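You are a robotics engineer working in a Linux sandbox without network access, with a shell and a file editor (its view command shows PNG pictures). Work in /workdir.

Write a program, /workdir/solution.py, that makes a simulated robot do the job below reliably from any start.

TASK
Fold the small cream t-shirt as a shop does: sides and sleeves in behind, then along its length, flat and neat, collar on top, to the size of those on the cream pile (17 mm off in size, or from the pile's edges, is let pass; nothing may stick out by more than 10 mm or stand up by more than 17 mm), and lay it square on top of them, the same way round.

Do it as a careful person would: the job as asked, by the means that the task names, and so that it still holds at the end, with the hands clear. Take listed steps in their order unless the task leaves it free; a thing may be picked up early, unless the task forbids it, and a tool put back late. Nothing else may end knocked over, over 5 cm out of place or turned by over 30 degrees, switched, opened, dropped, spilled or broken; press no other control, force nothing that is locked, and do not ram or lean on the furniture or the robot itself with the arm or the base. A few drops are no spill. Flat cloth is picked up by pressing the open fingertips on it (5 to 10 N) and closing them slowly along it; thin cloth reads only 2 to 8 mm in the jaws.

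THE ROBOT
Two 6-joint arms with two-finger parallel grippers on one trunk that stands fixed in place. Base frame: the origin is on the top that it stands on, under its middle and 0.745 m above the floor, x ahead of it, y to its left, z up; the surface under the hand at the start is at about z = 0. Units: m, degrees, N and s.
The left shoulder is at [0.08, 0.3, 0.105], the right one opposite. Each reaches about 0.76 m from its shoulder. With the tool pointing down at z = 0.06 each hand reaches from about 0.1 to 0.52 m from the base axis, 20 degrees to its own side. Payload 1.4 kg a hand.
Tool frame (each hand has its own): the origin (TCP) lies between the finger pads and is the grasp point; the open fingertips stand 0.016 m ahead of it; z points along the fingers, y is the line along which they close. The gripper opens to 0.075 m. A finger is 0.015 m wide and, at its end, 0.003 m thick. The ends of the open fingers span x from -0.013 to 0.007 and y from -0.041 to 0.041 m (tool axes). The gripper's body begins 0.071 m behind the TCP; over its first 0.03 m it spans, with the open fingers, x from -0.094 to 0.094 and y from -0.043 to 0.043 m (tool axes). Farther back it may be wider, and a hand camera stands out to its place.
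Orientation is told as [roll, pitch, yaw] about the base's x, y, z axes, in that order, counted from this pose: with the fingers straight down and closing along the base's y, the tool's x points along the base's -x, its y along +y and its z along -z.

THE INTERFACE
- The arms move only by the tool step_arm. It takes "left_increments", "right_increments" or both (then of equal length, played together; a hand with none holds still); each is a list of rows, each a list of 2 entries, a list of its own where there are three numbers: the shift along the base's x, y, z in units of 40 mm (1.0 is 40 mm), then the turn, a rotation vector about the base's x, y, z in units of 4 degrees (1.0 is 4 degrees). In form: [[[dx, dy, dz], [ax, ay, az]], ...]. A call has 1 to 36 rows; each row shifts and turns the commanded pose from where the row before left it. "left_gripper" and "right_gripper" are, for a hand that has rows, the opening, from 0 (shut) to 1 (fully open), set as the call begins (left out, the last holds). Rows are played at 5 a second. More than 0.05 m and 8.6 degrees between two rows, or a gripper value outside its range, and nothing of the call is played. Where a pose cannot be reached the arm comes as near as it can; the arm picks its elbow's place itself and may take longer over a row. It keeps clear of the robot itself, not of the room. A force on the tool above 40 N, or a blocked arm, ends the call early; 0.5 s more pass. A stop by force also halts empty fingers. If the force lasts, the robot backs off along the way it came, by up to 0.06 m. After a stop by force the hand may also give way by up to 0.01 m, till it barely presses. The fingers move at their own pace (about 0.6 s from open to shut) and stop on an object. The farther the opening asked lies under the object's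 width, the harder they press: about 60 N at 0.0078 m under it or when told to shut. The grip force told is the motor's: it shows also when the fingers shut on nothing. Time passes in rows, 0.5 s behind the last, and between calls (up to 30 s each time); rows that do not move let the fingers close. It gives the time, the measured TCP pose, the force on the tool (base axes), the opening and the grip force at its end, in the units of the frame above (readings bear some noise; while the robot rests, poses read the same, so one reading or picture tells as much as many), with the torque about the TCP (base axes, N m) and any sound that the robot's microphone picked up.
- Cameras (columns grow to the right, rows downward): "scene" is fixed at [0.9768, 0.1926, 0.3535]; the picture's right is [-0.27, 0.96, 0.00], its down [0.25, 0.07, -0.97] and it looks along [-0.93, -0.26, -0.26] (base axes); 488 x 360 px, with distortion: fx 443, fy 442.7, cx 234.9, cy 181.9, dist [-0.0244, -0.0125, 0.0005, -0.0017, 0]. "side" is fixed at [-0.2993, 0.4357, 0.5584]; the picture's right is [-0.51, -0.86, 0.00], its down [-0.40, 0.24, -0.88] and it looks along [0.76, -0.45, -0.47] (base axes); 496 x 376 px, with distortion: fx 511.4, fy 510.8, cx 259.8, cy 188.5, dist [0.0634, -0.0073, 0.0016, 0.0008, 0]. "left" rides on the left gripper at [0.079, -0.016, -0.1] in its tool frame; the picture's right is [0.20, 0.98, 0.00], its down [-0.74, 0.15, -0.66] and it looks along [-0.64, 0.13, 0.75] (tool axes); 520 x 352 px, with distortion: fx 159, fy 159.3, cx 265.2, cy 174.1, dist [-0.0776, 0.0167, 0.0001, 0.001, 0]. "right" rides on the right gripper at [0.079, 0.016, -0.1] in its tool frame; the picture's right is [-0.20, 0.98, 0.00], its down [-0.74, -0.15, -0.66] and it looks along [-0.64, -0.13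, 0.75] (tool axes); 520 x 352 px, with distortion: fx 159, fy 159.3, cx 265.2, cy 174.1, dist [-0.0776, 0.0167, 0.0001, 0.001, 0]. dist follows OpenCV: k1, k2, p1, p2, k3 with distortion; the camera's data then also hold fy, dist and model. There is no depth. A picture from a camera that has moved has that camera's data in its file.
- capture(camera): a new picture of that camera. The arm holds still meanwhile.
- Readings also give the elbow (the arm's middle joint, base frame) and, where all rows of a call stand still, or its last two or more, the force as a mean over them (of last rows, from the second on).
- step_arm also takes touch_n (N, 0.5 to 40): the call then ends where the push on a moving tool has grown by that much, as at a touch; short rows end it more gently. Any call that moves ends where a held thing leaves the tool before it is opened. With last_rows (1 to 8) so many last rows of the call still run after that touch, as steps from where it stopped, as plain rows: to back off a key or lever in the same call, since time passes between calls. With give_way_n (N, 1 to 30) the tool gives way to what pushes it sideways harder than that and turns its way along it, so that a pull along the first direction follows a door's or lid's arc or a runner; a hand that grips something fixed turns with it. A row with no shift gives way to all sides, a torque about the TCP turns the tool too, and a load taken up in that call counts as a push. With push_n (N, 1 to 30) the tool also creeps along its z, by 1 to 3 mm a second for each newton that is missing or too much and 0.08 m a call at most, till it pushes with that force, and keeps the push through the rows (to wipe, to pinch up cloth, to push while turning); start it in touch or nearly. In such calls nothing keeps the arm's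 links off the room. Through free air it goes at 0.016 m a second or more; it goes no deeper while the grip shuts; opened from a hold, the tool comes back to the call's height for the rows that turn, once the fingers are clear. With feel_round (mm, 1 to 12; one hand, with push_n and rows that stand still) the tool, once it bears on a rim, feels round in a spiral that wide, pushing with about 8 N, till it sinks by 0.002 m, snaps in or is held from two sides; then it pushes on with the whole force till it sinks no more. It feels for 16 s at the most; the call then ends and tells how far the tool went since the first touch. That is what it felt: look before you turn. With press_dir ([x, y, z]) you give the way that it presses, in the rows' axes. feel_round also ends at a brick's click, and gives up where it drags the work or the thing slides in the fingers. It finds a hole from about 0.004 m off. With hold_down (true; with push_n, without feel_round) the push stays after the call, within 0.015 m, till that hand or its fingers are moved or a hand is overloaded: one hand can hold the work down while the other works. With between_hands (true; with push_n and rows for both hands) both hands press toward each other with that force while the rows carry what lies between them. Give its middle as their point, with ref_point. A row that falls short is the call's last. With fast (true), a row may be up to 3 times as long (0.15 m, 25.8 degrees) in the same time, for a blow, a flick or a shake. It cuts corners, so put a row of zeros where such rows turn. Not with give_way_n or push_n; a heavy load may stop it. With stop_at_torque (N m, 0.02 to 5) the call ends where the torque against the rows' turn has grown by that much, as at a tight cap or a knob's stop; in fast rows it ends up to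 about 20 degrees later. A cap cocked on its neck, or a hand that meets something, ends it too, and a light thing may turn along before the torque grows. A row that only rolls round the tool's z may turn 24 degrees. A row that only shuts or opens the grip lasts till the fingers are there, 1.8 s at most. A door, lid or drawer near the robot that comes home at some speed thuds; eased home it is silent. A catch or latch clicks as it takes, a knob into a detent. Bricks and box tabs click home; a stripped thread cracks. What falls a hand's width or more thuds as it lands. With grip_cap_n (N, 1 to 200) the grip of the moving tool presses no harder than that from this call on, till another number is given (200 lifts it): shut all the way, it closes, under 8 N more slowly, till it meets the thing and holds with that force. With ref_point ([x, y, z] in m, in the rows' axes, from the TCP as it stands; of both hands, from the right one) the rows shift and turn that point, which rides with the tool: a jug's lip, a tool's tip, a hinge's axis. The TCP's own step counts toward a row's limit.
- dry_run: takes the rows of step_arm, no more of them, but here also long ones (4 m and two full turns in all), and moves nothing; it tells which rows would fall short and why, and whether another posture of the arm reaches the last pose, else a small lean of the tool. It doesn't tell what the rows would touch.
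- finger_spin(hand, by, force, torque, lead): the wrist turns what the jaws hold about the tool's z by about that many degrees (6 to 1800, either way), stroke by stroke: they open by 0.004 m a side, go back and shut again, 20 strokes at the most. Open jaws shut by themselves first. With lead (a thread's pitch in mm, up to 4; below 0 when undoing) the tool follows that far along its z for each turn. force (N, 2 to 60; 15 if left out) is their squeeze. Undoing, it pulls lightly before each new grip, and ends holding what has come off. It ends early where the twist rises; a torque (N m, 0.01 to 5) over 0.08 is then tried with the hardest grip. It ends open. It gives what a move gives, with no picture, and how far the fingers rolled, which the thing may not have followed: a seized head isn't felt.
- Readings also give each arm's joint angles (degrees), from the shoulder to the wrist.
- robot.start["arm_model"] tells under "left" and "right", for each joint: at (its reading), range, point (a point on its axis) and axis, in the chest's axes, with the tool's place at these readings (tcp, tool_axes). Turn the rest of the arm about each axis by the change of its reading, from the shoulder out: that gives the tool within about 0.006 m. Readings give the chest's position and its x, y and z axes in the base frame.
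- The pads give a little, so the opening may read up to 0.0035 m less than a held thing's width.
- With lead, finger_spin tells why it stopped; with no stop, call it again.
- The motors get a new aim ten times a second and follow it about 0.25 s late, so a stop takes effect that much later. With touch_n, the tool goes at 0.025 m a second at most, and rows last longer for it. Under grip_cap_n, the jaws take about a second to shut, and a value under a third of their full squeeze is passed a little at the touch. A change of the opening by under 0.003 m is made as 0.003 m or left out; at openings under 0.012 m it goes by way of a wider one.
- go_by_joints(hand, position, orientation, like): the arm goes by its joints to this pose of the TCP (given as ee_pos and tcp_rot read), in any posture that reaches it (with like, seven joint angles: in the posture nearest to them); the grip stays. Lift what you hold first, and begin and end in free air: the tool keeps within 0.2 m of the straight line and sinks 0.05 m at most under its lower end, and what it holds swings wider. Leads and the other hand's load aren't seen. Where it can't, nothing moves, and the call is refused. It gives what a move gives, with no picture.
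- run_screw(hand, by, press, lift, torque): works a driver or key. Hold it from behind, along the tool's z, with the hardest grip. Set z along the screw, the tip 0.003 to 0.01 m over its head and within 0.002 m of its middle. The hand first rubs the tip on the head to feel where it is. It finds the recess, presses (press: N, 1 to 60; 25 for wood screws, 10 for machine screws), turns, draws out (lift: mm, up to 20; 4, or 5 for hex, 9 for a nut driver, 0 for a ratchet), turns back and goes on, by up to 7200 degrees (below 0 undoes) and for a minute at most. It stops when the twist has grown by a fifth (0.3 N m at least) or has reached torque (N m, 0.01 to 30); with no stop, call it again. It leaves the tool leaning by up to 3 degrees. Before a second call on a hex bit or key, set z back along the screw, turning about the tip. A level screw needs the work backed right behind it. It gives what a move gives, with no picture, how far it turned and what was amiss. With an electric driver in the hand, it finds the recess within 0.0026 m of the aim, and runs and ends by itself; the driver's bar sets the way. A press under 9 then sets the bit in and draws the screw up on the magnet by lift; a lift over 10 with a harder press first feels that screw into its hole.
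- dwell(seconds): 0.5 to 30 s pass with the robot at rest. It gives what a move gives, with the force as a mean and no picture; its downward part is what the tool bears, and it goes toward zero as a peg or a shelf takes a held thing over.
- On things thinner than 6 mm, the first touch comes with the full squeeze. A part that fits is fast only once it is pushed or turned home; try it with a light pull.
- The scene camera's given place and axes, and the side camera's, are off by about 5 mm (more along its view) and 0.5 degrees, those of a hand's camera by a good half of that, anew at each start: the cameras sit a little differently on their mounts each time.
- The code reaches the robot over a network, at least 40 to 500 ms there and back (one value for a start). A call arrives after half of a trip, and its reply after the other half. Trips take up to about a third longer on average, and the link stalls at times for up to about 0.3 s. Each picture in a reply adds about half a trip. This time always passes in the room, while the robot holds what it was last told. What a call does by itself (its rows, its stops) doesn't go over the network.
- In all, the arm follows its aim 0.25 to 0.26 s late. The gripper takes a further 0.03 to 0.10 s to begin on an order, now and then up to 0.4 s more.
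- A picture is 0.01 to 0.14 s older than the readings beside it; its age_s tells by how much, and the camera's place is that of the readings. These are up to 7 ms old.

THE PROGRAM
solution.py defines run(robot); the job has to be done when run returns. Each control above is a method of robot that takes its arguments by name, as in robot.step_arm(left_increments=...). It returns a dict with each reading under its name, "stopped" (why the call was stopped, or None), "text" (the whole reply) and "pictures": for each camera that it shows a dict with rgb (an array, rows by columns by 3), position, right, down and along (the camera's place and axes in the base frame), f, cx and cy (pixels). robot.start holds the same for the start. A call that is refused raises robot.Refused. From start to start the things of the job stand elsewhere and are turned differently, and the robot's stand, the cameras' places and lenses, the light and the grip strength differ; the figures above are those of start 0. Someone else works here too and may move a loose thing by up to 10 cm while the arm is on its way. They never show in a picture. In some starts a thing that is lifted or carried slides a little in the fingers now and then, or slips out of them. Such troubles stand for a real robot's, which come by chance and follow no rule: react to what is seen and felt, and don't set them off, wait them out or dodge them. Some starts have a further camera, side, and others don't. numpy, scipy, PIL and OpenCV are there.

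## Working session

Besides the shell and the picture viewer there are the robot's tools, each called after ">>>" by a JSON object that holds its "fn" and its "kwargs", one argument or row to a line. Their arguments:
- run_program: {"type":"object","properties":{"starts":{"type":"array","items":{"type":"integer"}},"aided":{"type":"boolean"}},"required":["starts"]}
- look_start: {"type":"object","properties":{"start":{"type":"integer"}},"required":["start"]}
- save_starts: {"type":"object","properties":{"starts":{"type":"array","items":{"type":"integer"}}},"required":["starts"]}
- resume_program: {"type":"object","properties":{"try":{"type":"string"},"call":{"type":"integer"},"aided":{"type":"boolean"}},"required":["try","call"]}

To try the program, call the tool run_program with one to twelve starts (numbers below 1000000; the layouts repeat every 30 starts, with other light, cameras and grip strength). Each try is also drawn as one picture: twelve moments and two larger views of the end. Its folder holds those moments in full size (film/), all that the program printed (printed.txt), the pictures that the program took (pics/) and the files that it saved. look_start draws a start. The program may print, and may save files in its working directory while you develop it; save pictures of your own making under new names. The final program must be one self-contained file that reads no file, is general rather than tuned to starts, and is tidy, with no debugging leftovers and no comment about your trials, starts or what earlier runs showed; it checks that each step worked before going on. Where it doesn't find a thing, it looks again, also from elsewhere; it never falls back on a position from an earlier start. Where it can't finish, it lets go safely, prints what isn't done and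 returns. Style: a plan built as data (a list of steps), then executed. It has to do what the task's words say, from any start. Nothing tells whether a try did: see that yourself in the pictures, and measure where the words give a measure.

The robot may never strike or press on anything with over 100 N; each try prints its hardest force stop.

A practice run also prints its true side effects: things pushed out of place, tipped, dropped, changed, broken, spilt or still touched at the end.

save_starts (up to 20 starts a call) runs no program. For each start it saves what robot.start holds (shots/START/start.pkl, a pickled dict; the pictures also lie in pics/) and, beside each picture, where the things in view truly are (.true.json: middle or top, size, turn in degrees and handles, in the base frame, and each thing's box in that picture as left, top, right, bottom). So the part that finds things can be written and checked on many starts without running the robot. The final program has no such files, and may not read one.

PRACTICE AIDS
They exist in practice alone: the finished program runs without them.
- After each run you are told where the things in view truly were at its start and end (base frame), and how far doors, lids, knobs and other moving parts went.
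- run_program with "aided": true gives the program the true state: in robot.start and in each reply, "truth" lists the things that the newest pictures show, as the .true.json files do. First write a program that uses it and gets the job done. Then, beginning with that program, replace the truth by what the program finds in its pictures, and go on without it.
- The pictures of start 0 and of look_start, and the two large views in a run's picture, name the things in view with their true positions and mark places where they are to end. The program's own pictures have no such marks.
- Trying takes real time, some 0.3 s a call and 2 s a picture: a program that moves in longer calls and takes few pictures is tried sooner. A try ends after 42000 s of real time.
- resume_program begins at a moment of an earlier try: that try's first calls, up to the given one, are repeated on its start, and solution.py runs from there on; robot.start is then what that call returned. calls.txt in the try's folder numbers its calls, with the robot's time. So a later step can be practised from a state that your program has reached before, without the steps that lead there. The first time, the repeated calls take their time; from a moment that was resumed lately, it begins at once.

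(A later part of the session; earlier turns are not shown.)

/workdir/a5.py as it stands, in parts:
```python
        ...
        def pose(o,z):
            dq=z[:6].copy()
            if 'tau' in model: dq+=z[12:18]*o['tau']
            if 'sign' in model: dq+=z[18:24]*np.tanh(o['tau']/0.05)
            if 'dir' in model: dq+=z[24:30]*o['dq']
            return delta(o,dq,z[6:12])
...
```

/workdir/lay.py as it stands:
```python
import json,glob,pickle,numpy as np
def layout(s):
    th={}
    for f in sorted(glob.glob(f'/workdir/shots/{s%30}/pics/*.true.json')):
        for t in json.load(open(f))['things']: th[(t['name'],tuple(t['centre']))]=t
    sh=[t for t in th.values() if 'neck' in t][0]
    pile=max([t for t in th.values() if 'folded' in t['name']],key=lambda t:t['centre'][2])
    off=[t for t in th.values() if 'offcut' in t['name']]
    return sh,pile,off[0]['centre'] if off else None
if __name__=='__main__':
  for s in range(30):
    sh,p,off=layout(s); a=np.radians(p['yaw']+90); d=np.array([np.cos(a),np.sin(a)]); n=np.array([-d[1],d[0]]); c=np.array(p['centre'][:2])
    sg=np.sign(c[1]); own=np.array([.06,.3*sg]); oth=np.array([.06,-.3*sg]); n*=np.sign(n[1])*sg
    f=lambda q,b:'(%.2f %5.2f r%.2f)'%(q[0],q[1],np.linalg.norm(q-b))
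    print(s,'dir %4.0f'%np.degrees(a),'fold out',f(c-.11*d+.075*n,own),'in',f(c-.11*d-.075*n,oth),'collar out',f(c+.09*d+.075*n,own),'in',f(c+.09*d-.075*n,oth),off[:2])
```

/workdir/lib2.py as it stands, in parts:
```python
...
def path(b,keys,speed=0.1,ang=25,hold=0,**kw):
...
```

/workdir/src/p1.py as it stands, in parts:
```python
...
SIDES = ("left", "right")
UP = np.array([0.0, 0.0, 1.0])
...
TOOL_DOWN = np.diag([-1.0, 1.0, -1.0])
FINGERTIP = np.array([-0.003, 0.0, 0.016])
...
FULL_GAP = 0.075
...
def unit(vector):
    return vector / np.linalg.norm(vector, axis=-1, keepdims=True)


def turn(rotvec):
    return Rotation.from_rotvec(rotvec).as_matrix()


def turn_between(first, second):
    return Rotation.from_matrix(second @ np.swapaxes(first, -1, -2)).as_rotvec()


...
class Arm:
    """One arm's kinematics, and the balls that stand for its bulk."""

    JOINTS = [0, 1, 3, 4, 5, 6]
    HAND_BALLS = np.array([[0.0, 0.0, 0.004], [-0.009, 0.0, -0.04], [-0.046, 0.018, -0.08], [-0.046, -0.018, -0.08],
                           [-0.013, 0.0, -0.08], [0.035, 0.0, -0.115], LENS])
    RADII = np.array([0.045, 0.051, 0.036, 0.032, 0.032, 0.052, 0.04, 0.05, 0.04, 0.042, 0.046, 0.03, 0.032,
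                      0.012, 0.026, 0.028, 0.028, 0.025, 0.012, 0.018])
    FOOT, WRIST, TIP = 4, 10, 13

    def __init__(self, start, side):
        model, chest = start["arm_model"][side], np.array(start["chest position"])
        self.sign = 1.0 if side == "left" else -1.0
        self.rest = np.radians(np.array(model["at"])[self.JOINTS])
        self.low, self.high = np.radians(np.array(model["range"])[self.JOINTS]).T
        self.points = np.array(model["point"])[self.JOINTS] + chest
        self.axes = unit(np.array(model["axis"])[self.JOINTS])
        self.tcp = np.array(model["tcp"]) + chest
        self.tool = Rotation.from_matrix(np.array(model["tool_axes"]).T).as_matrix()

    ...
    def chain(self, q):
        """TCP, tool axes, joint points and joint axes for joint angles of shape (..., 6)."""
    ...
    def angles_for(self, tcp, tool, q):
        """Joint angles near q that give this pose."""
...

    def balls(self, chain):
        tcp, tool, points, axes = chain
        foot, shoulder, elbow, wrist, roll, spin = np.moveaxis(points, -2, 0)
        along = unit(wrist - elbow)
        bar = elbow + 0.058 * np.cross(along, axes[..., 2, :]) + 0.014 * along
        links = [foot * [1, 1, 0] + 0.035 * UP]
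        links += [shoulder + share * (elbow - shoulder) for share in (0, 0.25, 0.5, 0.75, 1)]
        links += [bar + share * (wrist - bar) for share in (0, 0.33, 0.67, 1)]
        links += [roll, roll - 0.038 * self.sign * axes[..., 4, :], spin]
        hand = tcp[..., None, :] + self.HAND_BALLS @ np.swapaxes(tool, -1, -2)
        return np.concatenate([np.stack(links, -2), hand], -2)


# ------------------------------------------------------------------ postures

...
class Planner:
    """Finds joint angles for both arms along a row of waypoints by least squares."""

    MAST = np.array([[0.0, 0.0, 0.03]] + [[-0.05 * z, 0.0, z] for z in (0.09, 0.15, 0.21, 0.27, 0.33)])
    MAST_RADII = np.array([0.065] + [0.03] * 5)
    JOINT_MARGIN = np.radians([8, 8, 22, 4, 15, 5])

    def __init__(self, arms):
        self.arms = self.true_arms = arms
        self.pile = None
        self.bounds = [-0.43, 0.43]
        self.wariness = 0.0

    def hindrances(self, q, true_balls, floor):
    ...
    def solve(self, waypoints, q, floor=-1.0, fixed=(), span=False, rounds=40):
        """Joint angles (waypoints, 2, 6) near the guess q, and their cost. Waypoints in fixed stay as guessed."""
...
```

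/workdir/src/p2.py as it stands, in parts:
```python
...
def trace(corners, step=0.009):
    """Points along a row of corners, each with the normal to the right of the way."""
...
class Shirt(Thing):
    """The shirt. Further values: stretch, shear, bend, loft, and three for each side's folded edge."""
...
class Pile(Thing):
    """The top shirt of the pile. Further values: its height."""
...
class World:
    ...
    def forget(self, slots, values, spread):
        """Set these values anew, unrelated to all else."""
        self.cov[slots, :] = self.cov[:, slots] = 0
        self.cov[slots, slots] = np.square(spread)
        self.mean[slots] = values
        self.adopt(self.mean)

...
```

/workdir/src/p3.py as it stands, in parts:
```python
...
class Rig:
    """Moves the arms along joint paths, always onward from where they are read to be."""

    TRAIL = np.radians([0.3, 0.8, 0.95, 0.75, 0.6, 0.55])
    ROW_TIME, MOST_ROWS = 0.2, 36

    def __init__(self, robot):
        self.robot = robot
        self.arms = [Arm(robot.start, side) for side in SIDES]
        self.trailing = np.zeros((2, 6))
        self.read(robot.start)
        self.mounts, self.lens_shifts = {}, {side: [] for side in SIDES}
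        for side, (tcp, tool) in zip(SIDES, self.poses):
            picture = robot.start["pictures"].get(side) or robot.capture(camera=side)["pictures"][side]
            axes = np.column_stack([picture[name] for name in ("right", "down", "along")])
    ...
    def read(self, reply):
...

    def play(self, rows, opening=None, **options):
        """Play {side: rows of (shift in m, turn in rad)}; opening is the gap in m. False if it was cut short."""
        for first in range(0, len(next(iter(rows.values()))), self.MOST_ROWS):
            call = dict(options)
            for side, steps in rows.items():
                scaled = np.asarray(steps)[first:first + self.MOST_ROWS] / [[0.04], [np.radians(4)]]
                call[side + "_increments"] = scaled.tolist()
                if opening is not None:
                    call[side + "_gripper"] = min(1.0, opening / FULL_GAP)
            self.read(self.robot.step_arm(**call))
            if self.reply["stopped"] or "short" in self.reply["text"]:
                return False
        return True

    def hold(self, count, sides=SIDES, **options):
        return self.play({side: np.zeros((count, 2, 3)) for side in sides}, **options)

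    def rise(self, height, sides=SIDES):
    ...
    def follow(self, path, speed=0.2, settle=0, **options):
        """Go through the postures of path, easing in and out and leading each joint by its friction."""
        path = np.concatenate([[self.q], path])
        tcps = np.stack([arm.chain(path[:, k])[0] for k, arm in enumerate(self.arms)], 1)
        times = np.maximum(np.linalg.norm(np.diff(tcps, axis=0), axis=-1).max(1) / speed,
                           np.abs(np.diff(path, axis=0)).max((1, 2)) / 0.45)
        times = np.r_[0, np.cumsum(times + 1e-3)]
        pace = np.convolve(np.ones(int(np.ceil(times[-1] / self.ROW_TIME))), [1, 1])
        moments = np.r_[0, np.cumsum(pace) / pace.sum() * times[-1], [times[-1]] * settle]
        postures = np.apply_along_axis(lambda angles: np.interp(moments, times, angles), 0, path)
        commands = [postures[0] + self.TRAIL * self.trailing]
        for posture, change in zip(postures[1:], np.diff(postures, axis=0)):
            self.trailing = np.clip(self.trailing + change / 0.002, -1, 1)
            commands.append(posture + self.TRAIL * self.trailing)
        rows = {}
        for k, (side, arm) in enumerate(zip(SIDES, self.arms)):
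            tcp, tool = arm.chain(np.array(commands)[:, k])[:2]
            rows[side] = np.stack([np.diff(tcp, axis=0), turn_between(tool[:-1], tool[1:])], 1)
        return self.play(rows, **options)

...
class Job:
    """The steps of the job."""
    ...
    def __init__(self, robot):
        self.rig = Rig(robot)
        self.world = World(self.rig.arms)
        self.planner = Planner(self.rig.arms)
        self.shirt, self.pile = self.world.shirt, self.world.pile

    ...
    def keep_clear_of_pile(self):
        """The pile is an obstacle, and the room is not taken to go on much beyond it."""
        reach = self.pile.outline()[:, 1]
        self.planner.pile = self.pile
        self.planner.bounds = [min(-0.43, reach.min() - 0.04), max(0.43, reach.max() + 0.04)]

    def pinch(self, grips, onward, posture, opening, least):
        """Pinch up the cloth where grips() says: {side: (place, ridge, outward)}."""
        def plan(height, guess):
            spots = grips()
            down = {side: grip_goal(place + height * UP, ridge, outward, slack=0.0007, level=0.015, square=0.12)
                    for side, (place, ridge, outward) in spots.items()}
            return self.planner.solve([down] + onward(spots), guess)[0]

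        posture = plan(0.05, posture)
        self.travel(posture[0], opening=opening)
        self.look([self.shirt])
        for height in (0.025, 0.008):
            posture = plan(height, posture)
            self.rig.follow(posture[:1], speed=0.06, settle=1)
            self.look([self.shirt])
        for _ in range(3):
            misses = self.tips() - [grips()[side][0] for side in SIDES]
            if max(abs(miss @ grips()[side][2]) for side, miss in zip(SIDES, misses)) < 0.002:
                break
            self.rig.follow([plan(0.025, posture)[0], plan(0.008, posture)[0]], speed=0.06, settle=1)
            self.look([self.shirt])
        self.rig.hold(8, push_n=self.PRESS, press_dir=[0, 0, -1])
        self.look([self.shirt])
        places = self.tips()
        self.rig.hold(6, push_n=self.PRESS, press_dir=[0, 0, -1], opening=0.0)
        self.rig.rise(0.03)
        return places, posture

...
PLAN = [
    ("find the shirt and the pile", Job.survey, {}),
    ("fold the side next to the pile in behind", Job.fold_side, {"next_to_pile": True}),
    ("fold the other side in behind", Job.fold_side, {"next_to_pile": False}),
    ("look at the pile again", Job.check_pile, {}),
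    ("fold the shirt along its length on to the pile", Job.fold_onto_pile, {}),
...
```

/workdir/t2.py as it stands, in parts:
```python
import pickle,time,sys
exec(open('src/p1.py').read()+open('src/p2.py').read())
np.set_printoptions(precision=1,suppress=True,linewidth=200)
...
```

View /workdir/v/a.jpg

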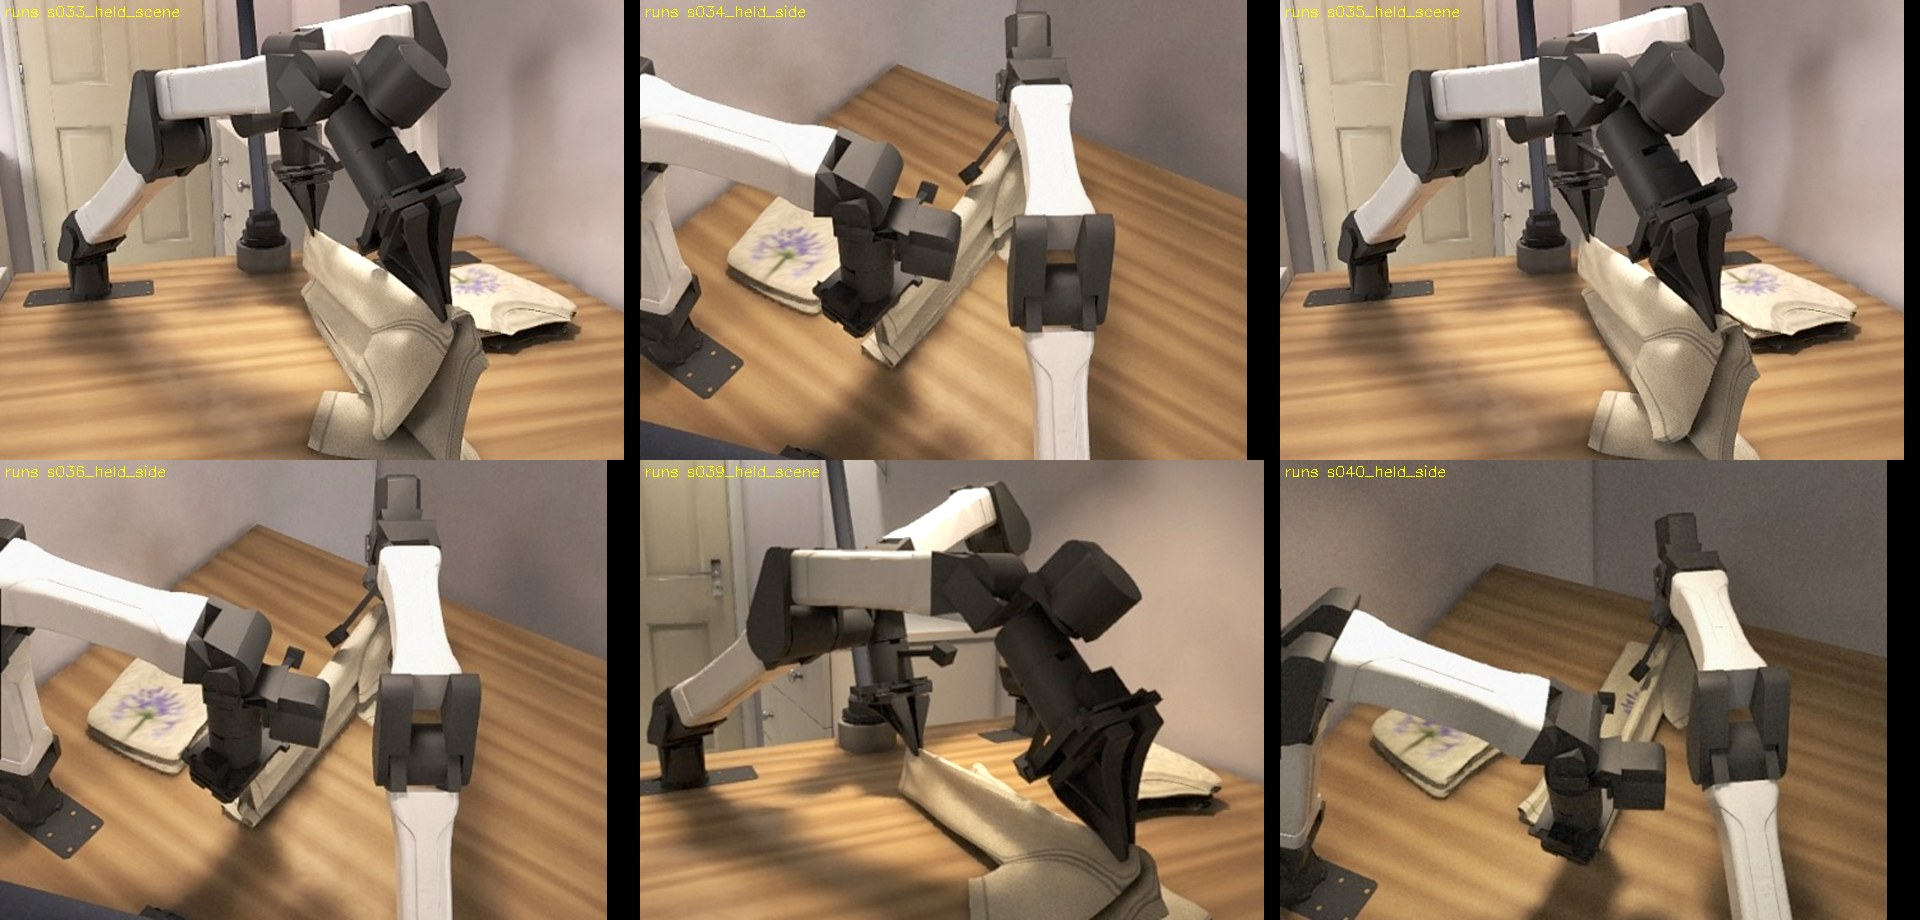

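```bash
cd /workdir && cat > t7.py <<'E'
import pickle,numpy as np
np.set_printoptions(precision=1,suppress=True,linewidth=200)
for s in (1,9):
    d=pickle.load(open(f'runs/008_start{s}/views.pkl','rb'))
    print(d['start']['arm_model']['left']['range'])
    for v in d['views']:
        print(v['n'],v['side'][0],np.degrees(v['q']),v['tcp']*1e3) if v['n'] in (19,20,37,38,13,14,31,32,59,60,53,54) else None
print(d['start']['text'][-900:])
E
python t7.py; cat t1.py | head -80
```

```text
[[-148.0, 173.0], [-88.0, 118.0], [0.0, 0.0], [2.0, 175.0], [-88.0, 88.0], [2.0, 178.0], [-118.0, 118.0]]
13 l [57.4 40.8 72.4 70.8 89.9 50.9] [245.1 -53.2  26.3]
14 r [ 23.1  52.5  52.4  44.8 106.8  32.4] [594.9 -99.2  34.4]
19 l [56.2 41.2 73.4 69.7 88.4 49.1] [248.3 -49.2  19.5]
20 r [ 23.4  55.4  50.3  45.  106.3  32.5] [597.4 -93.8  19.2]
31 l [  70.4   30.2   85.8   61.1  107.1 -112.4] [285.9 -73.4  60. ]
32 r [ 21.2  60.5  28.6  56.8 104.1  26.9] [ 623.4 -104.4   78.3]
37 l [  69.7   34.2   88.7   55.6  103.4 -112.6] [282.2 -75.4  14.5]
38 r [ 21.4  62.2  38.4  46.3 104.2  27.2] [630.3 -99.3  19.7]
53 l [ 22.3  36.   71.   72.   79.2 110.7] [446.7  64.5  75.6]
54 r [ 29.8  33.4  71.4  67.9  80.3 -49.9] [427.6 -95.9  75.9]
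59 l [ 21.6  38.7  81.   59.7  76.7 109.1] [444.5  63.1  15.8]
60 r [ 30.8  34.9  82.4  54.2  80.8 -48.3] [426.6 -88.4  17.2]
[[-148.0, 173.0], [-88.0, 118.0], [0.0, 0.0], [2.0, 175.0], [-88.0, 88.0], [2.0, 178.0], [-118.0, 118.0]]
13 l [  76.2   19.5  105.8   50.2   90.3 -108.2] [190.7 -54.2  22.7]
14 r [ 27.1  64.2  30.4  64.9 103.5  30. ] [562.  -62.6  20.5]
31 l [  74.6   30.3   89.7   56.2   88.7 -106.4] [209.7 -98.3  22.5]
32 r [ 22.5  61.1  36.5  62.  101.3  22.6] [ 571.9 -105.1   19.6]
53 l [ 32.3  24.   98.5  41.5  72.3 -56.2] [397.9  67.4  24.1]
54 r [ 33.9  25.6  98.1  35.6  64.1 -51.3] [393.7 -26.   24.3]
t: 0.0
left_ee_pos: [0.3986, 0.2943, 0.1117]
left_tcp_rot: [-0.7, 0.2, 0.3]
left_contact_force: [0.2, -0.3, -0.8]
left_wrist_torque: [0.03, 0.0, 0.0]
left_finger_gap: 0.0749
left_grasp_force: 0.0
left_joint angles: [0.6, 24.8, 0.0, 77.3, 78.0, 89.3, 0.9]
left_elbow: [0.1909, 0.2989, 0.3452]
right_ee_pos: [0.3973, -0.2948, 0.1241]
right_tcp_rot: [0.5, 0.7, -0.3]
right_contact_force: [0.8, 0.2, 0.2]
right_wrist_torque: [0.04, -0.02, 0.0]
right_finger_gap: 0.0749
right_grasp_force: 0.0
right_joint angles: [0.5, 25.3, 0.0, 73.9, 81.5, 89.5, 0.9]
right_elbow: [0.1929, -0.2991, 0.344]
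chest position: [0.0001, -0.0002, 0.1049]
chest axes: [[1.0, 0.0, 0.0], [0.0, 1.0, 0.0], [0.0, 0.0, 1.0]]
import sys,time,pickle; sys.path.insert(0,'src')
from p1 import *
from lay import layout
np.set_printoptions(precision=0,suppress=True,linewidth=200)
class Pile:
    def __init__(s,t): s.c=np.array(t['centre'])*[1,1,0]; s.d=heading(np.radians(t['yaw']+90)); s.n=np.cross(UP,s.d)
    def distance(s,X):
        X=X-s.c; e=np.stack([np.abs(X@s.d)-.115,np.abs(X@s.n)-.095,X[...,2]-.042],-1)
        return np.linalg.norm(np.maximum(e,0),axis=-1)+np.minimum(e.max(-1),0)
def show(P,W,q,d):
    out=''
    for k,h in enumerate(SIDES):
        p,R,_,_=P.arms[k].chain(q[:,k]); tip=p+R@FINGERTIP; e=np.linalg.norm(tip-[w[h].place for w in W],axis=1)*1e3
        dd=np.array([w[h].aims[0][1] for w in W]); f=np.array([w[h].aims[1][1] for w in W]); a=lambda x:np.degrees(np.arcsin(x))
        i=[0,len(W)//2,-1]
        out+=' | %s e%2.0f tilt%s yaw%s rollerr%s'%(h[0],e.max(),a((R[:,:,2]*dd).sum(1))[i],a((R[:,:,1]*dd).sum(1))[i],a((R[:,:,1]*f).sum(1))[i])
    return out
def length(P,N,v,pile,g=0.022):
    u=np.cross(UP,v); M=N+0.225*v; ud=u*np.sign(u[1]); pn=pile.n*np.sign(pile.n[1]); sp=0.072
    def wp(c,z,ud,**k):
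        out=np.cross(ud,UP); out*=np.sign(out@v)
        return {h:grip_goal(c+s*sp*ud+z*UP,ud,out,**k) for h,s in zip(SIDES,(1,-1))}
    F=pile.c-(0.1145-g)*pile.d; T=pile.c+0.1145*pile.d
    W=[wp(M,0.005,ud,level=0.02,square=0.12),wp(M,0.13,ud,slack=0.01),wp(M,0.26,ud,slack=0.02),wp((M+T)/2,0.27,unit(ud+pn),slack=np.array([.04,.04,.01])),wp(T,0.25,pn,slack=0.005),wp((T+F)/2,0.15,pn,slack=0.005),wp(F+.03*pile.d,0.08,pn,slack=.004),wp(F,0.06,pn,lean=25)]
    return W
if __name__=='__main__':
  for s in range(30):
    st=pickle.load(open(f'shots/{s}/start.pkl','rb')); P=Planner([Arm(st,h) for h in SIDES])
    sh,pt,_=layout(s); pile=P.pile=Pile(pt); N=np.array(sh['neck'])*[1,1,0]; c=np.array(sh['own_corners']); v=unit(((c[0]+c[1])/2-N)*[1,1,0])
    ext=abs(pile.c[1])+abs(pile.d[1])*.1145+abs(pile.n[1])*.0945+0.04; P.bounds=[-max(ext,.43),max(ext,.43)]
    N[1]-=(N+.225*v)[1]
    W=length(P,N,v,pile); t=time.time(); q,c=P.best(W,span=True)
    print('%2d %4.0f %.1fs b%.2f'%(s,c,time.time()-t,ext),show(P,W,q,0))
```

```bash
cd /workdir && cp solution.py v/sol008.py && cat > solution.py <<'E'
import pickle
def run(robot):
    s={k:v for k,v in robot.start.items() if k!='pictures'}
    print(s['text'][:1500])
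    out=[s]
    for side,d in (('left',[0,-.25,0]),('left',[0,.25,0]),('right',[0,.25,0]),('right',[0,-.25,0]),('left',[0,0,.25])):
        r=robot.dry_run(**{side+'_increments':[[d,[0,0,0]]]*4}); print(side,d,r['text'][:500])
    pickle.dump(out,open('st.pkl','wb'))
E
```

```text
(no output)
```

>>> {"fn": "resume_program", "kwargs": {
  "try": "008_start1",
  "call": 64
}}

```text
start 1: the program ran to its end; ended at 116 s after 5 calls; force stops 0; side effects: print tee is still touched; picture: runs/009_start1/film.png
truly, at the start (base frame, m): small cream t-shirt middle [0.431, -0.182, 0.002], its own corners (two of the hem, then the upper outer ends) [[0.222, 0.012, 0.002], [0.181, -0.318, 0.002], [0.513, -0.446, 0.003], [0.576, 0.054, 0.003]], the middle of its top edge [0.632, -0.207, 0.002], 100% lying open; folded cream t-shirt middle [0.364, 0.249, 0.031], turned -106.0 degrees; folded cream t-shirt middle [0.36, 0.242, 0.01], turned -109.0 degrees; paper offcut middle [0.28, -0.63, 0.015], its own corners [[0.223, -0.595, 0.015], [0.218, -0.655, 0.015], [0.337, -0.665, 0.015], [0.342, -0.605, 0.015]], 100% lying open
truly, at the end (base frame, m): small cream t-shirt middle [0.471, 0.001, 0.021], its own corners (two of the hem, then the upper outer ends) [[0.248, 0.048, 0.002], [0.242, -0.043, 0.004], [0.595, -0.113, 0.001], [0.581, -0.045, 0.002]], the middle of its top edge [0.667, -0.029, 0.002], 41% lying open; folded cream t-shirt middle [0.36, 0.242, 0.01], turned -109.0 degrees; folded cream t-shirt middle [0.364, 0.249, 0.031], turned -106.0 degrees
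truly, parts that move: desk fan vanes turns from 0 (shut) to 180 (open) degrees: 0 at the start, 0 to 0 on the way, 0 at the end
t: 113.4
left_ee_pos: [0.2791, -0.0073, 0.0713]
left_tcp_rot: [-8.3, 10.2, 179.6]
left_contact_force: [0.0, -1.5, -0.7]
left_wrist_torque: [-0.09, 0.01, 0.0]
left_finger_gap: 0.0029
left_grasp_force: 53.0
left_joint angles: [66.1, 22.0, 0.0, 93.3, 68.1, 102.7, -113.2]
left_elbow: [0.1077, 0.191, 0.3499]
left hand out of reach, approached as far as the arm can: row 6 (row 6: the arm would meet the other arm; short by 0.003 m and 0.0 degrees)
right_ee_pos: [0.6262, -0.0063, 0.0917]
right_tcp_rot: [17.8, -43.1, -16.6]
right_contact_force: [0.7, 1.4, -0.6]
right_wrist_torque: [-0.07, 0.04, 0.01]
right_finger_gap: 0.0032
right_grasp_force: 53.6
right_joint angles: [29.1, 61.1, 0.0, 29.3, 45.5, 104.6, 32.7]
right_elbow: [0.279, -0.178, 0.232]
left joints allow a turn about the tool's z of: [0.0, 0.0]
right joints allow a turn about the tool's z of: [80.0, 0.0]
chest position: [0.0002, 0.0001, 0.1051]
chest axes: [[1.0, 0.0, 0.0], [0.0, 1.0, 0.0], [0.0, 0.0, 1.0]]
left [0, -0.25, 0] left hand would fall short: row 1, 2, 3, 4 (row 1: the arm would meet the other arm; short by 0.01 m and 0.0 degrees; no clear posture reaches the last pose from here; it does with the tool turned by [0.0, -15.0, -2.0] degrees about the base axes)
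left [0, 0.25, 0] every row is in reach
right [0, 0.25, 0] right hand would fall short: row 1, 2, 3, 4 (row 1: the arm would meet the other arm; short by 0.01 m and 0.0 degrees; no clear posture reaches the last pose from here; it does with the tool turned by [6.0, -13.0, 5.0] degrees about the base axes)
right [0, -0.25, 0] every row is in reach
left [0, 0, 0.25] left hand would fall short: row 1, 2, 3, 4 (row 1: the arm would meet the other arm; short by 0.01 m and 0.0 degrees; no clear posture reaches the last pose from here; it does with the tool turned by [11.0, -11.0, 0.0] degrees about the base axes)
```

```bash
cd /workdir && cat > t7.py <<'E'
import sys,pickle; sys.path.insert(0,'src')
from p1 import *
np.set_printoptions(precision=0,suppress=True,linewidth=200)
d=pickle.load(open('runs/008_start1/views.pkl','rb'))['start']
A=[Arm(d,s) for s in SIDES]
q=np.radians([[66.1,22,93.3,68.1,102.7,-113.2],[29.1,61.1,29.3,45.5,104.6,32.7]])
B=[a.balls(a.chain(x)) for a,x in zip(A,q)]
G=np.linalg.norm(B[0][:,None]-B[1],axis=-1)-Arm.RADII[:,None]-Arm.RADII
for k in np.argsort(G.ravel())[:6]:
    i,j=np.unravel_index(k,G.shape); print(i,j,G[i,j]*1e3,B[0][i]*1e3,B[1][j]*1e3)
print(A[0].points*1e3,A[0].axes,A[1].axes,A[0].tcp*1e3,np.degrees(A[0].rest))
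print(A[0].chain(q[0])[2]*1e3,A[1].chain(q[1])[2]*1e3)
E
python t7.py; python - <<'E'
import pickle
d=pickle.load(open('/workdir/runs/007_start18/dry.pkl','rb')); print(type(d),len(d)); print(d[0] if isinstance(d,list) else d.keys())
E
ls *.py | tr '\n' ' '
```

```text
10 5 27.187708226572244 [223. -67. 223.] [ 280. -178.  233.]
10 6 56.69124152434906 [223. -67. 223.] [ 280. -178.  292.]
10 4 63.17986949261463 [223. -67. 223.] [ 229. -206.  201.]
10 7 65.80454793253679 [223. -67. 223.] [ 350. -138.  292.]
9 6 78.00005498864313 [208. -35. 299.] [ 280. -178.  292.]
9 5 79.23077632483405 [208. -35. 299.] [ 280. -178.  233.]
[[ 60. 300.  64.]
 [ 80. 300. 105.]
 [190. 299. 345.]
 [442. 296. 362.]
 [480. 296. 288.]
 [440. 296. 253.]] [[ 0.  0. -1.]
 [ 0.  1.  0.]
 [ 0.  1.  0.]
 [ 0.  1.  0.]
 [ 1. -0. -0.]
 [ 0.  0.  1.]] [[ 0.  0.  1.]
 [-0.  1.  0.]
 [-0.  1.  0.]
 [-0.  1.  0.]
 [-1. -0.  0.]
 [-0.  0. -1.]] [395. 294. 122.] [ 1. 25. 75. 81. 89.  1.]
[[ 60. 300.  64.]
 [ 68. 282. 105.]
 [108. 191. 350.]
 [208. -35. 299.]
 [223. -67. 223.]
 [213. -26. 191.]] [[  60. -300.   64.]
 [  78. -290.  105.]
 [ 280. -178.  233.]
 [ 494.  -58.  291.]
 [ 564.  -20.  265.]
 [ 564.  -30.  213.]]
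<class 'dict'> 3
dict_keys(['out', 'cmd', 'last'])
a1.py a2.py a3.py a4.py a5.py a6.py c1.py c2.py c3.py c4.py c5.py c6.py c7.py e1.py e2.py e3.py e4.py lay.py lib0.py lib1.py lib2.py m2.py mont.py reach.py sheet.py solution.py summ.py t1.py t2.py t3.py t4.py t5.py t6.py t7.py 
```

```bash
cd /workdir && python - <<'E'
import re
s=open('src/p1.py').read()
a=s.index('    HAND_BALLS = '); b=s.index('    def __init__(self, start, side):')
s=s[:a]+'''    BALLS = np.array(BALLS_HERE)
    LINKS, OFFSETS, RADII = BALLS[:, 0].astype(int), BALLS[:, 1:4] / 1000, BALLS[:, 4] / 1000

'''+s[b:]
a=s.index('    def balls(self, chain):'); b=s.index('# ------------------------------------------------------------------ postures')
s=s[:a]+'''    def balls(self, chain):
        tcp, tool, points, axes = chain
        pivots = axes[..., :5, :] * np.array([self.sign, 1, 1, 1, self.sign])[:, None]
        across = unit(np.cross(pivots, np.diff(points, axis=-2)))
        frames = np.stack([pivots, np.cross(across, pivots), across], -1)
        frames = np.concatenate([frames, tool[..., None, :, :]], -3)[..., self.LINKS, :, :]
        origins = np.concatenate([points[..., :5, :], tcp[..., None, :]], -2)[..., self.LINKS, :]
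        return origins + np.einsum("...ij,...j->...i", frames, self.OFFSETS)


'''+s[b:]
# convert old balls
import sys,pickle; sys.path.insert(0,'src')
import p1,numpy as np
st=pickle.load(open('shots/0/start.pkl','rb')); A=p1.Arm(st,'left'); c=A.chain(A.rest); B=A.balls(c)
links=[0,1,1,1,1,1,2,2,2,2,3,4,4]+[5]*7
tcp,tool,points,axes=c; piv=axes[:5]; ac=p1.unit(np.cross(piv,np.diff(points,axis=0))); F=np.concatenate([np.stack([piv,np.cross(ac,piv),ac],-1),tool[None]]); O=np.vstack([points[:5],tcp])
rows=[[l,*np.round(F[l].T@(b-O[l])*1e3).astype(int).tolist(),int(round(r*1e3))] for l,b,r in zip(links,B,A.RADII)]
print(rows)
s=s.replace('BALLS_HERE',str(rows)).replace('RADII = BALLS[:, 0].astype(int), BALLS[:, 1:4] / 1000, BALLS[:, 4] / 1000\n','RADII = BALLS[:, 0], BALLS[:, 1:4] / 1000, BALLS[:, 4] / 1000\n    FOOT, WRIST, TIP = 4, 10, 13\n')
open('src/p1.py','w').write(s)
s=open('src/p3.py').read()
s=s.replace('''        times = np.maximum(np.linalg.norm(np.diff(tcps, axis=0), axis=-1).max(1) / speed,
                           np.abs(np.diff(path, axis=0)).max((1, 2)) / 0.45)
''','''        times = np.maximum(np.linalg.norm(np.diff(tcps, axis=0), axis=-1).max(1) / speed,
                           np.abs(np.diff(path, axis=0)).max((1, 2)) / 0.6)
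        times = np.maximum(times, np.linalg.norm(turn_between(tools[:-1], tools[1:]).reshape(-1, 2, 3), axis=-1).max(1) / 0.5)
''')
open('src/p3.py','w').write(s)
E
cat lay.py | head -20
```

```text
[[0, 29, 0, 0, 45], [1, 0, 0, 0, 51], [1, 0, 66, 0, 36], [1, 0, 132, 0, 32], [1, 0, 198, 0, 32], [1, 0, 264, 0, 52], [2, 0, 14, -58, 40], [2, 0, 93, -39, 50], [2, 0, 174, -19, 40], [2, 0, 252, 0, 42], [3, 0, 84, 0, 46], [4, -38, 0, 0, 30], [4, -39, 35, 0, 32], [5, 0, 0, 4, 12], [5, -9, 0, -40, 26], [5, -46, 18, -80, 28], [5, -46, -18, -80, 28], [5, -13, 0, -80, 25], [5, 35, 0, -115, 12], [5, 79, 0, -100, 18]]
import json,glob,pickle,numpy as np
def layout(s):
    th={}
    for f in sorted(glob.glob(f'/workdir/shots/{s%30}/pics/*.true.json')):
        for t in json.load(open(f))['things']: th[(t['name'],tuple(t['centre']))]=t
    sh=[t for t in th.values() if 'neck' in t][0]
    pile=max([t for t in th.values() if 'folded' in t['name']],key=lambda t:t['centre'][2])
    off=[t for t in th.values() if 'offcut' in t['name']]
    return sh,pile,off[0]['centre'] if off else None
if __name__=='__main__':
  for s in range(30):
    sh,p,off=layout(s); a=np.radians(p['yaw']+90); d=np.array([np.cos(a),np.sin(a)]); n=np.array([-d[1],d[0]]); c=np.array(p['centre'][:2])
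    sg=np.sign(c[1]); own=np.array([.06,.3*sg]); oth=np.array([.06,-.3*sg]); n*=np.sign(n[1])*sg
    f=lambda q,b:'(%.2f %5.2f r%.2f)'%(q[0],q[1],np.linalg.norm(q-b))
    print(s,'dir %4.0f'%np.degrees(a),'fold out',f(c-.11*d+.075*n,own),'in',f(c-.11*d-.075*n,oth),'collar out',f(c+.09*d+.075*n,own),'in',f(c+.09*d-.075*n,oth),off[:2])
```

```bash
cd /workdir && python - <<'E'
s=open('src/p3.py').read()
s=s.replace('''        times = np.maximum(times, np.linalg.norm(turn_between(tools[:-1], tools[1:]).reshape(-1, 2, 3), axis=-1).max(1) / 0.5)
''','')
a=s.index('    def play(self'); b=s.index('    def hold(self')
s=s[:a]+'''    def play(self, rows, opening=None, **options):
        """Play {side: rows of (shift in m, turn in rad)}; opening is the gap in m. False if it was cut short."""
        steps = np.array(list(rows.values()), float)
        parts = (np.linalg.norm(steps, axis=-1) / self.LONGEST_ROW).max((0, 2)).astype(int) + 1
        steps = np.repeat(steps / parts[:, None, None], parts, 1) / self.ROW_UNITS[:, None]
        for first in range(0, steps.shape[1], self.MOST_ROWS):
            call = dict(options)
            for side, own in zip(rows, steps):
                call[side + "_increments"] = own[first:first + self.MOST_ROWS].tolist()
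                if opening is not None:
                    call[side + "_gripper"] = min(1.0, opening / FULL_GAP)
            self.read(self.robot.step_arm(**call))
            if self.reply["stopped"] or "out of reach" in self.reply["text"]:
                return False
        return True

'''+s[b:]
s=s.replace('''    ROW_TIME, MOST_ROWS = 0.2, 36
''','''    ROW_TIME, MOST_ROWS = 0.2, 36
    ROW_UNITS, LONGEST_ROW = np.array([0.04, np.radians(4)]), np.array([0.048, np.radians(8.3)])
''')
open('src/p3.py','w').write(s)
E
cat > sim.py <<'E'
"""Kinematic stand-in for the robot: runs the Job's planning on the true layouts."""
import sys,pickle,time,numpy as np
from lay import layout
src=''.join(open('/workdir/src/%s.py'%n).read() for n in ('p1','p2','p3')); exec(src,globals())
np.set_printoptions(precision=0,suppress=True,linewidth=220)
class Fake:
    class Refused(Exception): pass
    def __init__(s,n):
        s.start=pickle.load(open(f'/workdir/shots/{n%30}/start.pkl','rb')); s.A=[Arm(s.start,h) for h in SIDES]
        s.q=np.array([a.rest for a in s.A]); s.pose=[list(a.chain(q)[:2]) for a,q in zip(s.A,s.q)]; s.gap=[.075,.075]; s.trace=[]; s.t=0; s.tag=''
        s.start.update(s.reply())
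    def reply(s):
        r=dict(t=s.t,stopped=None,text='')
        for k,h in enumerate(SIDES):
            r[h+'_ee_pos']=s.pose[k][0]; r[h+'_tcp_rot']=Rotation.from_matrix(s.pose[k][1]@TOOL_DOWN).as_euler('xyz',degrees=True)
            r[h+'_joint angles']=np.insert(np.degrees(s.q[k]),2,0); r[h+'_finger_gap']=s.gap[k]; r[h+'_contact_force']=[0,0,0]
        return r
    def dry_run(s,**k): return dict(text='every row is in reach')
    def step_arm(s,**k):
        n=len(k.get('left_increments') or k['right_increments'])
        for i in range(n):
            for j,h in enumerate(SIDES):
                if h+'_increments' in k:
                    d,a=np.array(k[h+'_increments'][i]); s.pose[j]=[s.pose[j][0]+.04*d,turn(np.radians(4)*a)@s.pose[j][1]]
                    if 'push_n' in k: s.pose[j][0]=s.pose[j][0]-UP*((s.pose[j][0]+s.pose[j][1]@FINGERTIP)[2]-.002)
                    s.q[j]=s.A[j].angles_for(*s.pose[j],s.q[j])
                    if h+'_gripper' in k: s.gap[j]=max(k[h+'_gripper']*.075,s.thick)
            s.trace.append((s.tag,s.q.copy()))
        s.t+=n*.2+.8; return s.reply()
    thick=.0033
def truth(n):
    sh,pt,_=layout(n); N=np.array(sh['neck']); c=np.array(sh['own_corners']); v=(c[0]+c[1])/2-N
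    return [N[0],N[1],np.arctan2(v[1],v[0])],[*pt['centre'][:2],np.radians(pt['yaw']+270)]
def make(n):
    Rig.TRAIL=np.zeros(6); R=Fake(n); j=Job(R); sh,pl=truth(n)
    j.world.forget(j.world.slots[j.shirt][:3],sh,Shirt.SPREAD[:3]); j.world.forget(j.world.slots[j.pile][:3],pl,Pile.SPREAD[:3]); j.keep_clear_of_pile()
    j.rig.view=lambda side:None; j.fit=lambda views,things:np.ones((len(views),len(things)))
    return R,j
if __name__=='__main__':
    out={}
    for n in map(int,sys.argv[2:]):
        R,j=make(n); t=time.time()
        for name,step,a in PLAN[1:]: R.tag=name; step(j,**a)
        out[n]=R.trace; print(n,len(R.trace),'%.0fs'%(time.time()-t),flush=True)
    pickle.dump(out,open(sys.argv[1],'wb'))
E
export OMP_NUM_THREADS=1 OPENBLAS_NUM_THREADS=1; (python sim.py v/tr0.pkl $(seq 0 14) > v/o0 2>&1 &  python sim.py v/tr1.pkl $(seq 15 29) > v/o1 2>&1; wait); tail -n3 v/o0 v/o1
```

```text
Still running in the background as job /tmp/bash_jobs.1000/7804b76c9cd7 (pid 2906).
```

```bash
cd /workdir && tail -n3 v/o0 v/o1; top -bn1 | head -12
```

```text
==> v/o0 <==
7 517 5s
8 654 5s
9 488 5s

==> v/o1 <==
15 415 5s
top - 11:35:03 up  1:42,  0 users,  load average: 2.01, 1.75, 0.97
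Tasks: 84 total, 3 running, 81 sleep, 0 d-sleep, 0 stopped, 0 zombie
%Cpu(s):100.0 us,  0.0 sy,  0.0 ni,  0.0 id,  0.0 wa,  0.0 hi,  0.0 si,  0.0 st 
MiB Mem :   3984.7 total,   3036.3 free,   1009.6 used,    125.8 buff/cache     
MiB Swap:      0.0 total,      0.0 free,      0.0 used.   2975.2 avail Mem 

  PID USER      PR  NI    VIRT    RES    SHR S  %CPU  %MEM     TIME+ COMMAND
 2914 agent     20   0  668228 362784  45724 R  99.3   8.9   9:39.52 python3.13
 2911 agent     20   0  774160 469304  45684 R  94.3  11.5   9:38.20 python3.13
    1 root      10 -10   65720  13680  10036 S   0.0   0.3   0:18.80 process_a+
    2 root      20   0       0      0      0 S   0.0   0.0   0:00.00 kthreadd
    3 root      20   0       0      0      0 S   0.0   0.0   0:00.00 pool_work+
```

```bash
cd /workdir && kill -- -$(cat /tmp/bash_jobs.1000/7804b76c9cd7/pid); export OMP_NUM_THREADS=1 OPENBLAS_NUM_THREADS=1; cat > t8.py <<'E'
from sim import *
n=int(sys.argv[1]); R,j=make(n)
f=Rig.follow
def g(s,path,**k):
    print(R.tag[:12],len(path),*np.degrees(path[-1]),flush=True); r=f(s,path,**k); e=np.degrees(np.abs(s.q-path[-1]).max())
    if e>3: print('   ERR',e,np.degrees(s.q)); print(np.degrees(np.array([q for _,q in R.trace[-40:]]).reshape(-1,12))[::2]); sys.exit()
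    return r
Rig.follow=g
for name,step,a in PLAN[1:]: R.tag=name; step(j,**a)
E
timeout 60 python t8.py 10 | tail -26;  timeout 60 python t8.py 16 | tail -26
```

```text
fold the sid 12 [  74.   14.  101.   64.   91. -106.] [ 32.  63.  24.  67. 105.  29.]
fold the sid 1 [  74.   16.  105.   59.   90. -107.] [ 32.  66.  24.  67. 104.  29.]
fold the sid 1 [  73.   17.  107.   55.   90. -107.] [ 32.  67.  24.  66. 103.  29.]
fold the sid 2 [  78.   21.   81.   61.   91. -104.] [ 15.  48.  24.  81. 100.  15.]
   ERR 40.60719507978014 [[  78.   21.   81.   61.   91. -104.]
 [  16.   68.  -17.  101.  100.   15.]]
[[  74.   14.  101.   64.   91. -106.   32.   63.   24.   67.  105.   29.]
 [  74.   15.  102.   63.   91. -107.   32.   63.   24.   67.  105.   29.]
 [  74.   16.  104.   60.   90. -107.   32.   65.   24.   67.  104.   29.]
 [  74.   16.  105.   59.   90. -107.   32.   66.   24.   67.  104.   29.]
 [  73.   17.  107.   56.   90. -107.   32.   67.   24.   66.  104.   29.]
 [  73.   17.  107.   55.   90. -107.   32.   67.   24.   66.  103.   29.]
 [  73.   18.  108.   53.   90. -107.   32.   66.   29.   62.  103.   29.]
 [  73.   18.  108.   53.   90. -107.   32.   66.   29.   62.  103.   29.]
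 [  73.   18.  108.   53.   90. -107.   32.   66.   29.   62.  103.   29.]
 [  73.   18.  108.   53.   90. -107.   32.   66.   29.   62.  103.   29.]
 [  73.   18.  108.   53.   90. -107.   32.   66.   29.   62.  103.   29.]
 [  73.   18.  108.   53.   90. -107.   32.   66.   29.   62.  103.   29.]
 [  73.   18.  108.   53.   90. -107.   32.   66.   29.   62.  103.   29.]
 [  73.   17.  106.   58.   90. -107.   32.   68.   20.   69.  103.   29.]
 [  74.   16.  103.   60.   90. -107.   31.   73.    6.   78.  103.   28.]
 [  75.   18.   99.   60.   90. -106.   28.   69.    9.   80.  102.   26.]
 [  76.   19.   94.   60.   90. -105.   25.   13.  118.   27.  101.   23.]
 [  77.   20.   89.   60.   91. -105.   21.   76.  -19.   99.  101.   20.]
 [  78.   21.   84.   61.   91. -105.   18.   96.  -69.  127.  101.   17.]
 [  78.   21.   81.   61.   91. -104.   16.   41.   39.   73.  100.   15.]]
fold the sid 12 [  72.   20.   94.   65.   92. -106.] [ 31.  64.  24.  62. 105.  24.]
fold the sid 1 [  71.   22.   97.   61.   91. -107.] [ 31.  66.  24.  61. 104.  24.]
fold the sid 1 [  71.   23.   99.   57.   90. -107.] [ 31.  68.  24.  61. 104.  25.]
fold the sid 2 [  75.   27.   73.   61.   91. -105.] [ 14.  49.  24.  73. 100.  10.]
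   ERR 15.322385430499674 [[  75.   27.   73.   61.   91. -105.]
 [  15.   42.   39.   65.  100.   11.]]
[[  72.   20.   94.   65.   92. -106.   31.   64.   24.   62.  105.   24.]
 [  71.   21.   95.   63.   92. -107.   31.   65.   24.   62.  105.   24.]
 [  71.   22.   97.   61.   91. -107.   31.   66.   24.   61.  104.   24.]
 [  71.   22.   98.   60.   91. -107.   31.   67.   24.   61.  104.   24.]
 [  71.   23.   99.   57.   90. -107.   31.   68.   24.   61.  104.   25.]
 [  71.   24.  101.   56.   90. -107.   31.   67.   29.   57.  104.   25.]
 [  71.   24.  101.   56.   90. -107.   31.   67.   29.   57.  104.   25.]
 [  71.   24.  101.   56.   90. -107.   31.   67.   29.   57.  104.   25.]
 [  71.   24.  101.   56.   90. -107.   31.   67.   29.   57.  104.   25.]
 [  71.   24.  101.   56.   90. -107.   31.   67.   29.   57.  104.   25.]
 [  71.   24.  101.   56.   90. -107.   31.   67.   29.   57.  104.   25.]
 [  71.   24.  101.   56.   90. -107.   31.   67.   29.   57.  104.   25.]
 [  71.   23.   99.   58.   90. -107.   31.   68.   23.   61.  104.   25.]
 [  71.   22.   96.   62.   90. -107.   31.   76.    3.   74.  104.   25.]
 [  71.   23.   93.   62.   91. -107.   29.   58.   36.   58.  103.   23.]
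 [  72.   24.   90.   62.   91. -106.   26.   92.  -37.   97.  102.   21.]
 [  73.   25.   86.   62.   91. -106.   23.  104.  -68.  116.  101.   19.]
 [  74.   26.   81.   62.   91. -105.   20.   69.   -3.   85.  101.   16.]
 [  75.   27.   77.   61.   91. -105.   17.   37.   55.   56.  100.   13.]
 [  75.   27.   73.   61.   91. -105.   15.   54.   14.   78.  100.   11.]]
```

```bash
cd /workdir && sed -i 's/JOINT_MARGIN = np.radians(\[8, 8, 22, 4, 15, 5\])/JOINT_MARGIN = np.radians([8, 8, 30, 4, 15, 6])/' src/p1.py && sed -i 's/self.rig.rise(0.03)/self.rig.rise(0.022)/' src/p3.py && python - <<'E'
s=open('sim.py').read()
s=s.replace("@FINGERTIP)[2]-.002)\n","@FINGERTIP)[2]-.002+.018)\n                    s.real[j]=s.pose[j][0]+UP*max(0,.002-(s.pose[j][0]+s.pose[j][1]@FINGERTIP)[2])\n")
s=s.replace("angles_for(*s.pose[j],s.q[j])","angles_for(s.real[j],s.pose[j][1],s.q[j])").replace("r[h+'_ee_pos']=s.pose[k][0]","r[h+'_ee_pos']=s.real[k]").replace("        s.start.update","        s.real=[p[0] for p in s.pose]; s.start.update")
s=s.replace("        s.t+=n*.2","        assert len(s.trace)<2500\n        s.t+=n*.2")
s=s.replace("        for name,step,a in PLAN[1:]: R.tag=name; step(j,**a)\n","        try:\n            for name,step,a in PLAN[1:]: R.tag=name; step(j,**a)\n        except AssertionError: print('diverged',R.tag); continue\n")
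open('sim.py','w').write(s)
E
export OMP_NUM_THREADS=1 OPENBLAS_NUM_THREADS=1; (timeout 400 python sim.py v/tr0.pkl $(seq 0 14) > v/o0 2>&1 &  timeout 400 python sim.py v/tr1.pkl $(seq 15 29) > v/o1 2>&1; wait); cat v/o0 v/o1 | tr '\n' ';'
```

```text
0 506 4s;1 463 4s;2 410 4s;3 487 4s;4 495 5s;5 445 4s;6 493 5s;7 516 4s;8 525 4s;9 490 5s;10 500 4s;11 529 4s;12 459 4s;13 510 5s;14 487 4s;15 377 4s;16 510 5s;17 521 4s;18 521 4s;19 532 4s;20 486 4s;21 499 4s;22 501 4s;23 463 4s;24 536 4s;25 541 4s;26 485 4s;27 553 4s;28 515 5s;29 487 5s;
```

```bash
cd /workdir && cat > rays.py <<'E'
from sim import *
rng=np.random.default_rng(int(sys.argv[1])); N=int(sys.argv[2])
st=pickle.load(open('shots/1/start.pkl','rb')); A=[Arm(st,h) for h in SIDES]; P=Planner(A)
Q=np.array([q for f in ('v/tr0.pkl','v/tr1.pkl') for t in pickle.load(open(f,'rb')).values() for _,q in t])
def gaps(q):
    B=[a.balls(a.chain(q[...,k,:])) for k,a in enumerate(A)]; r=Arm.RADII; w,f=Arm.WRIST,Arm.FOOT
    g=lambda a,b,ra,rb:(np.linalg.norm(a[...,:,None,:]-b[...,None,:,:],axis=-1)-ra[:,None]-rb).min((-1,-2))
    return np.stack([g(*B,r,r),np.minimum(*[g(b[...,w:,:],b[...,:f,:],r[w:],r[:f]) for b in B]),np.minimum(*[g(b[...,w:,:],P.MAST,r[w:],P.MAST_RADII) for b in B])],-1)
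G=np.concatenate([gaps(Q[i:i+2000]) for i in range(0,len(Q),2000)]); print(len(Q),(G<.07).sum(0),G.min(0)*1e3)
lo=np.array([a.low for a in A])+np.radians([3,3,26,3,3,3]); hi=np.array([a.high for a in A])-np.radians(3); rest=np.array([a.rest for a in A])
out=[]; nud=1e-4*np.eye(12).reshape(12,2,6)
while len(out)<N:
    kind=rng.choice(3,p=[.7,.2,.1]); q=Q[rng.choice(np.where(G[:,kind]<.07)[0])]+np.radians([4,4,5,8,10,15])*rng.standard_normal((2,6))*rng.uniform(.2,1.2)
    w=rng.uniform(.1,1,(2,6))**2*[1,1,1,2,2,2]
    def step(q,target):
        g=gaps(q)[kind]; d=((gaps(q+nud)[:,kind]-g)/1e-4).reshape(2,6); return np.clip(q+np.clip((target-g)*w*d/((w*d*d).sum()+1e-6),-.15,.15),lo,hi)
    top=float(sys.argv[3])
    for _ in range(4): q=step(q,top)
    if gaps(q).min()<top-.01: continue
    ray=[q]
    for t in np.linspace(top,top-.07,24)[1:]: ray.append(step(ray[-1],t))
    if gaps(ray[-1])[kind]>top-.055: continue
    P.wariness=.02; tr=P.solve([{}]*11,np.linspace(rest,q,11),floor=-1.,fixed=(0,-1),rounds=8)[0]
    out.append((kind,np.concatenate([tr[:-1],ray])))
pickle.dump(out,open('v/rays%s.pkl'%sys.argv[1],'wb'))
E
export OMP_NUM_THREADS=1 OPENBLAS_NUM_THREADS=1; time (timeout 500 python rays.py 0 700 .05 & timeout 500 python rays.py 1 700 .05 ; wait)
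cat src/p1.py > solution.py; cat >> solution.py <<'E'
import pickle,os
def run(robot):
    n=int(os.getcwd().split('start')[-1].split('_')[0])
    A=[Arm(robot.start,h) for h in SIDES]; out=[]
    for kind,path in pickle.load(open('/workdir/v/rays%d.pkl'%(n%2),'rb')):
        call={}; path=path.copy()
        for k,(h,a) in enumerate(zip(SIDES,A)):
            p,R=a.chain(path[:,k])[:2]
            p[0]=robot.start[h+'_ee_pos']; R[0]=Rotation.from_euler('xyz',robot.start[h+'_tcp_rot'],degrees=True).as_matrix()@TOOL_DOWN
            call[h+'_increments']=np.stack([np.diff(p,axis=0)/.04,turn_between(R[:-1],R[1:])/np.radians(4)],1).tolist()
        try: t=robot.dry_run(**call)['text']
        except robot.Refused as e: t='REF '+str(e)
        out.append((kind,path,t))
        if len(out)%50==0: pickle.dump(dict(out=out,start={k:v for k,v in robot.start.items() if k!='pictures'}),open('dry.pkl','wb'))
    print(len(out),out[0][2][:400])
E
```

```text
14842 [8373  783 1088] [-24.   5.   4.]
14842 [8373  783 1088] [-24.   5.   4.]
real	0m41.399s
user	1m19.843s
sys	0m0.263s
```

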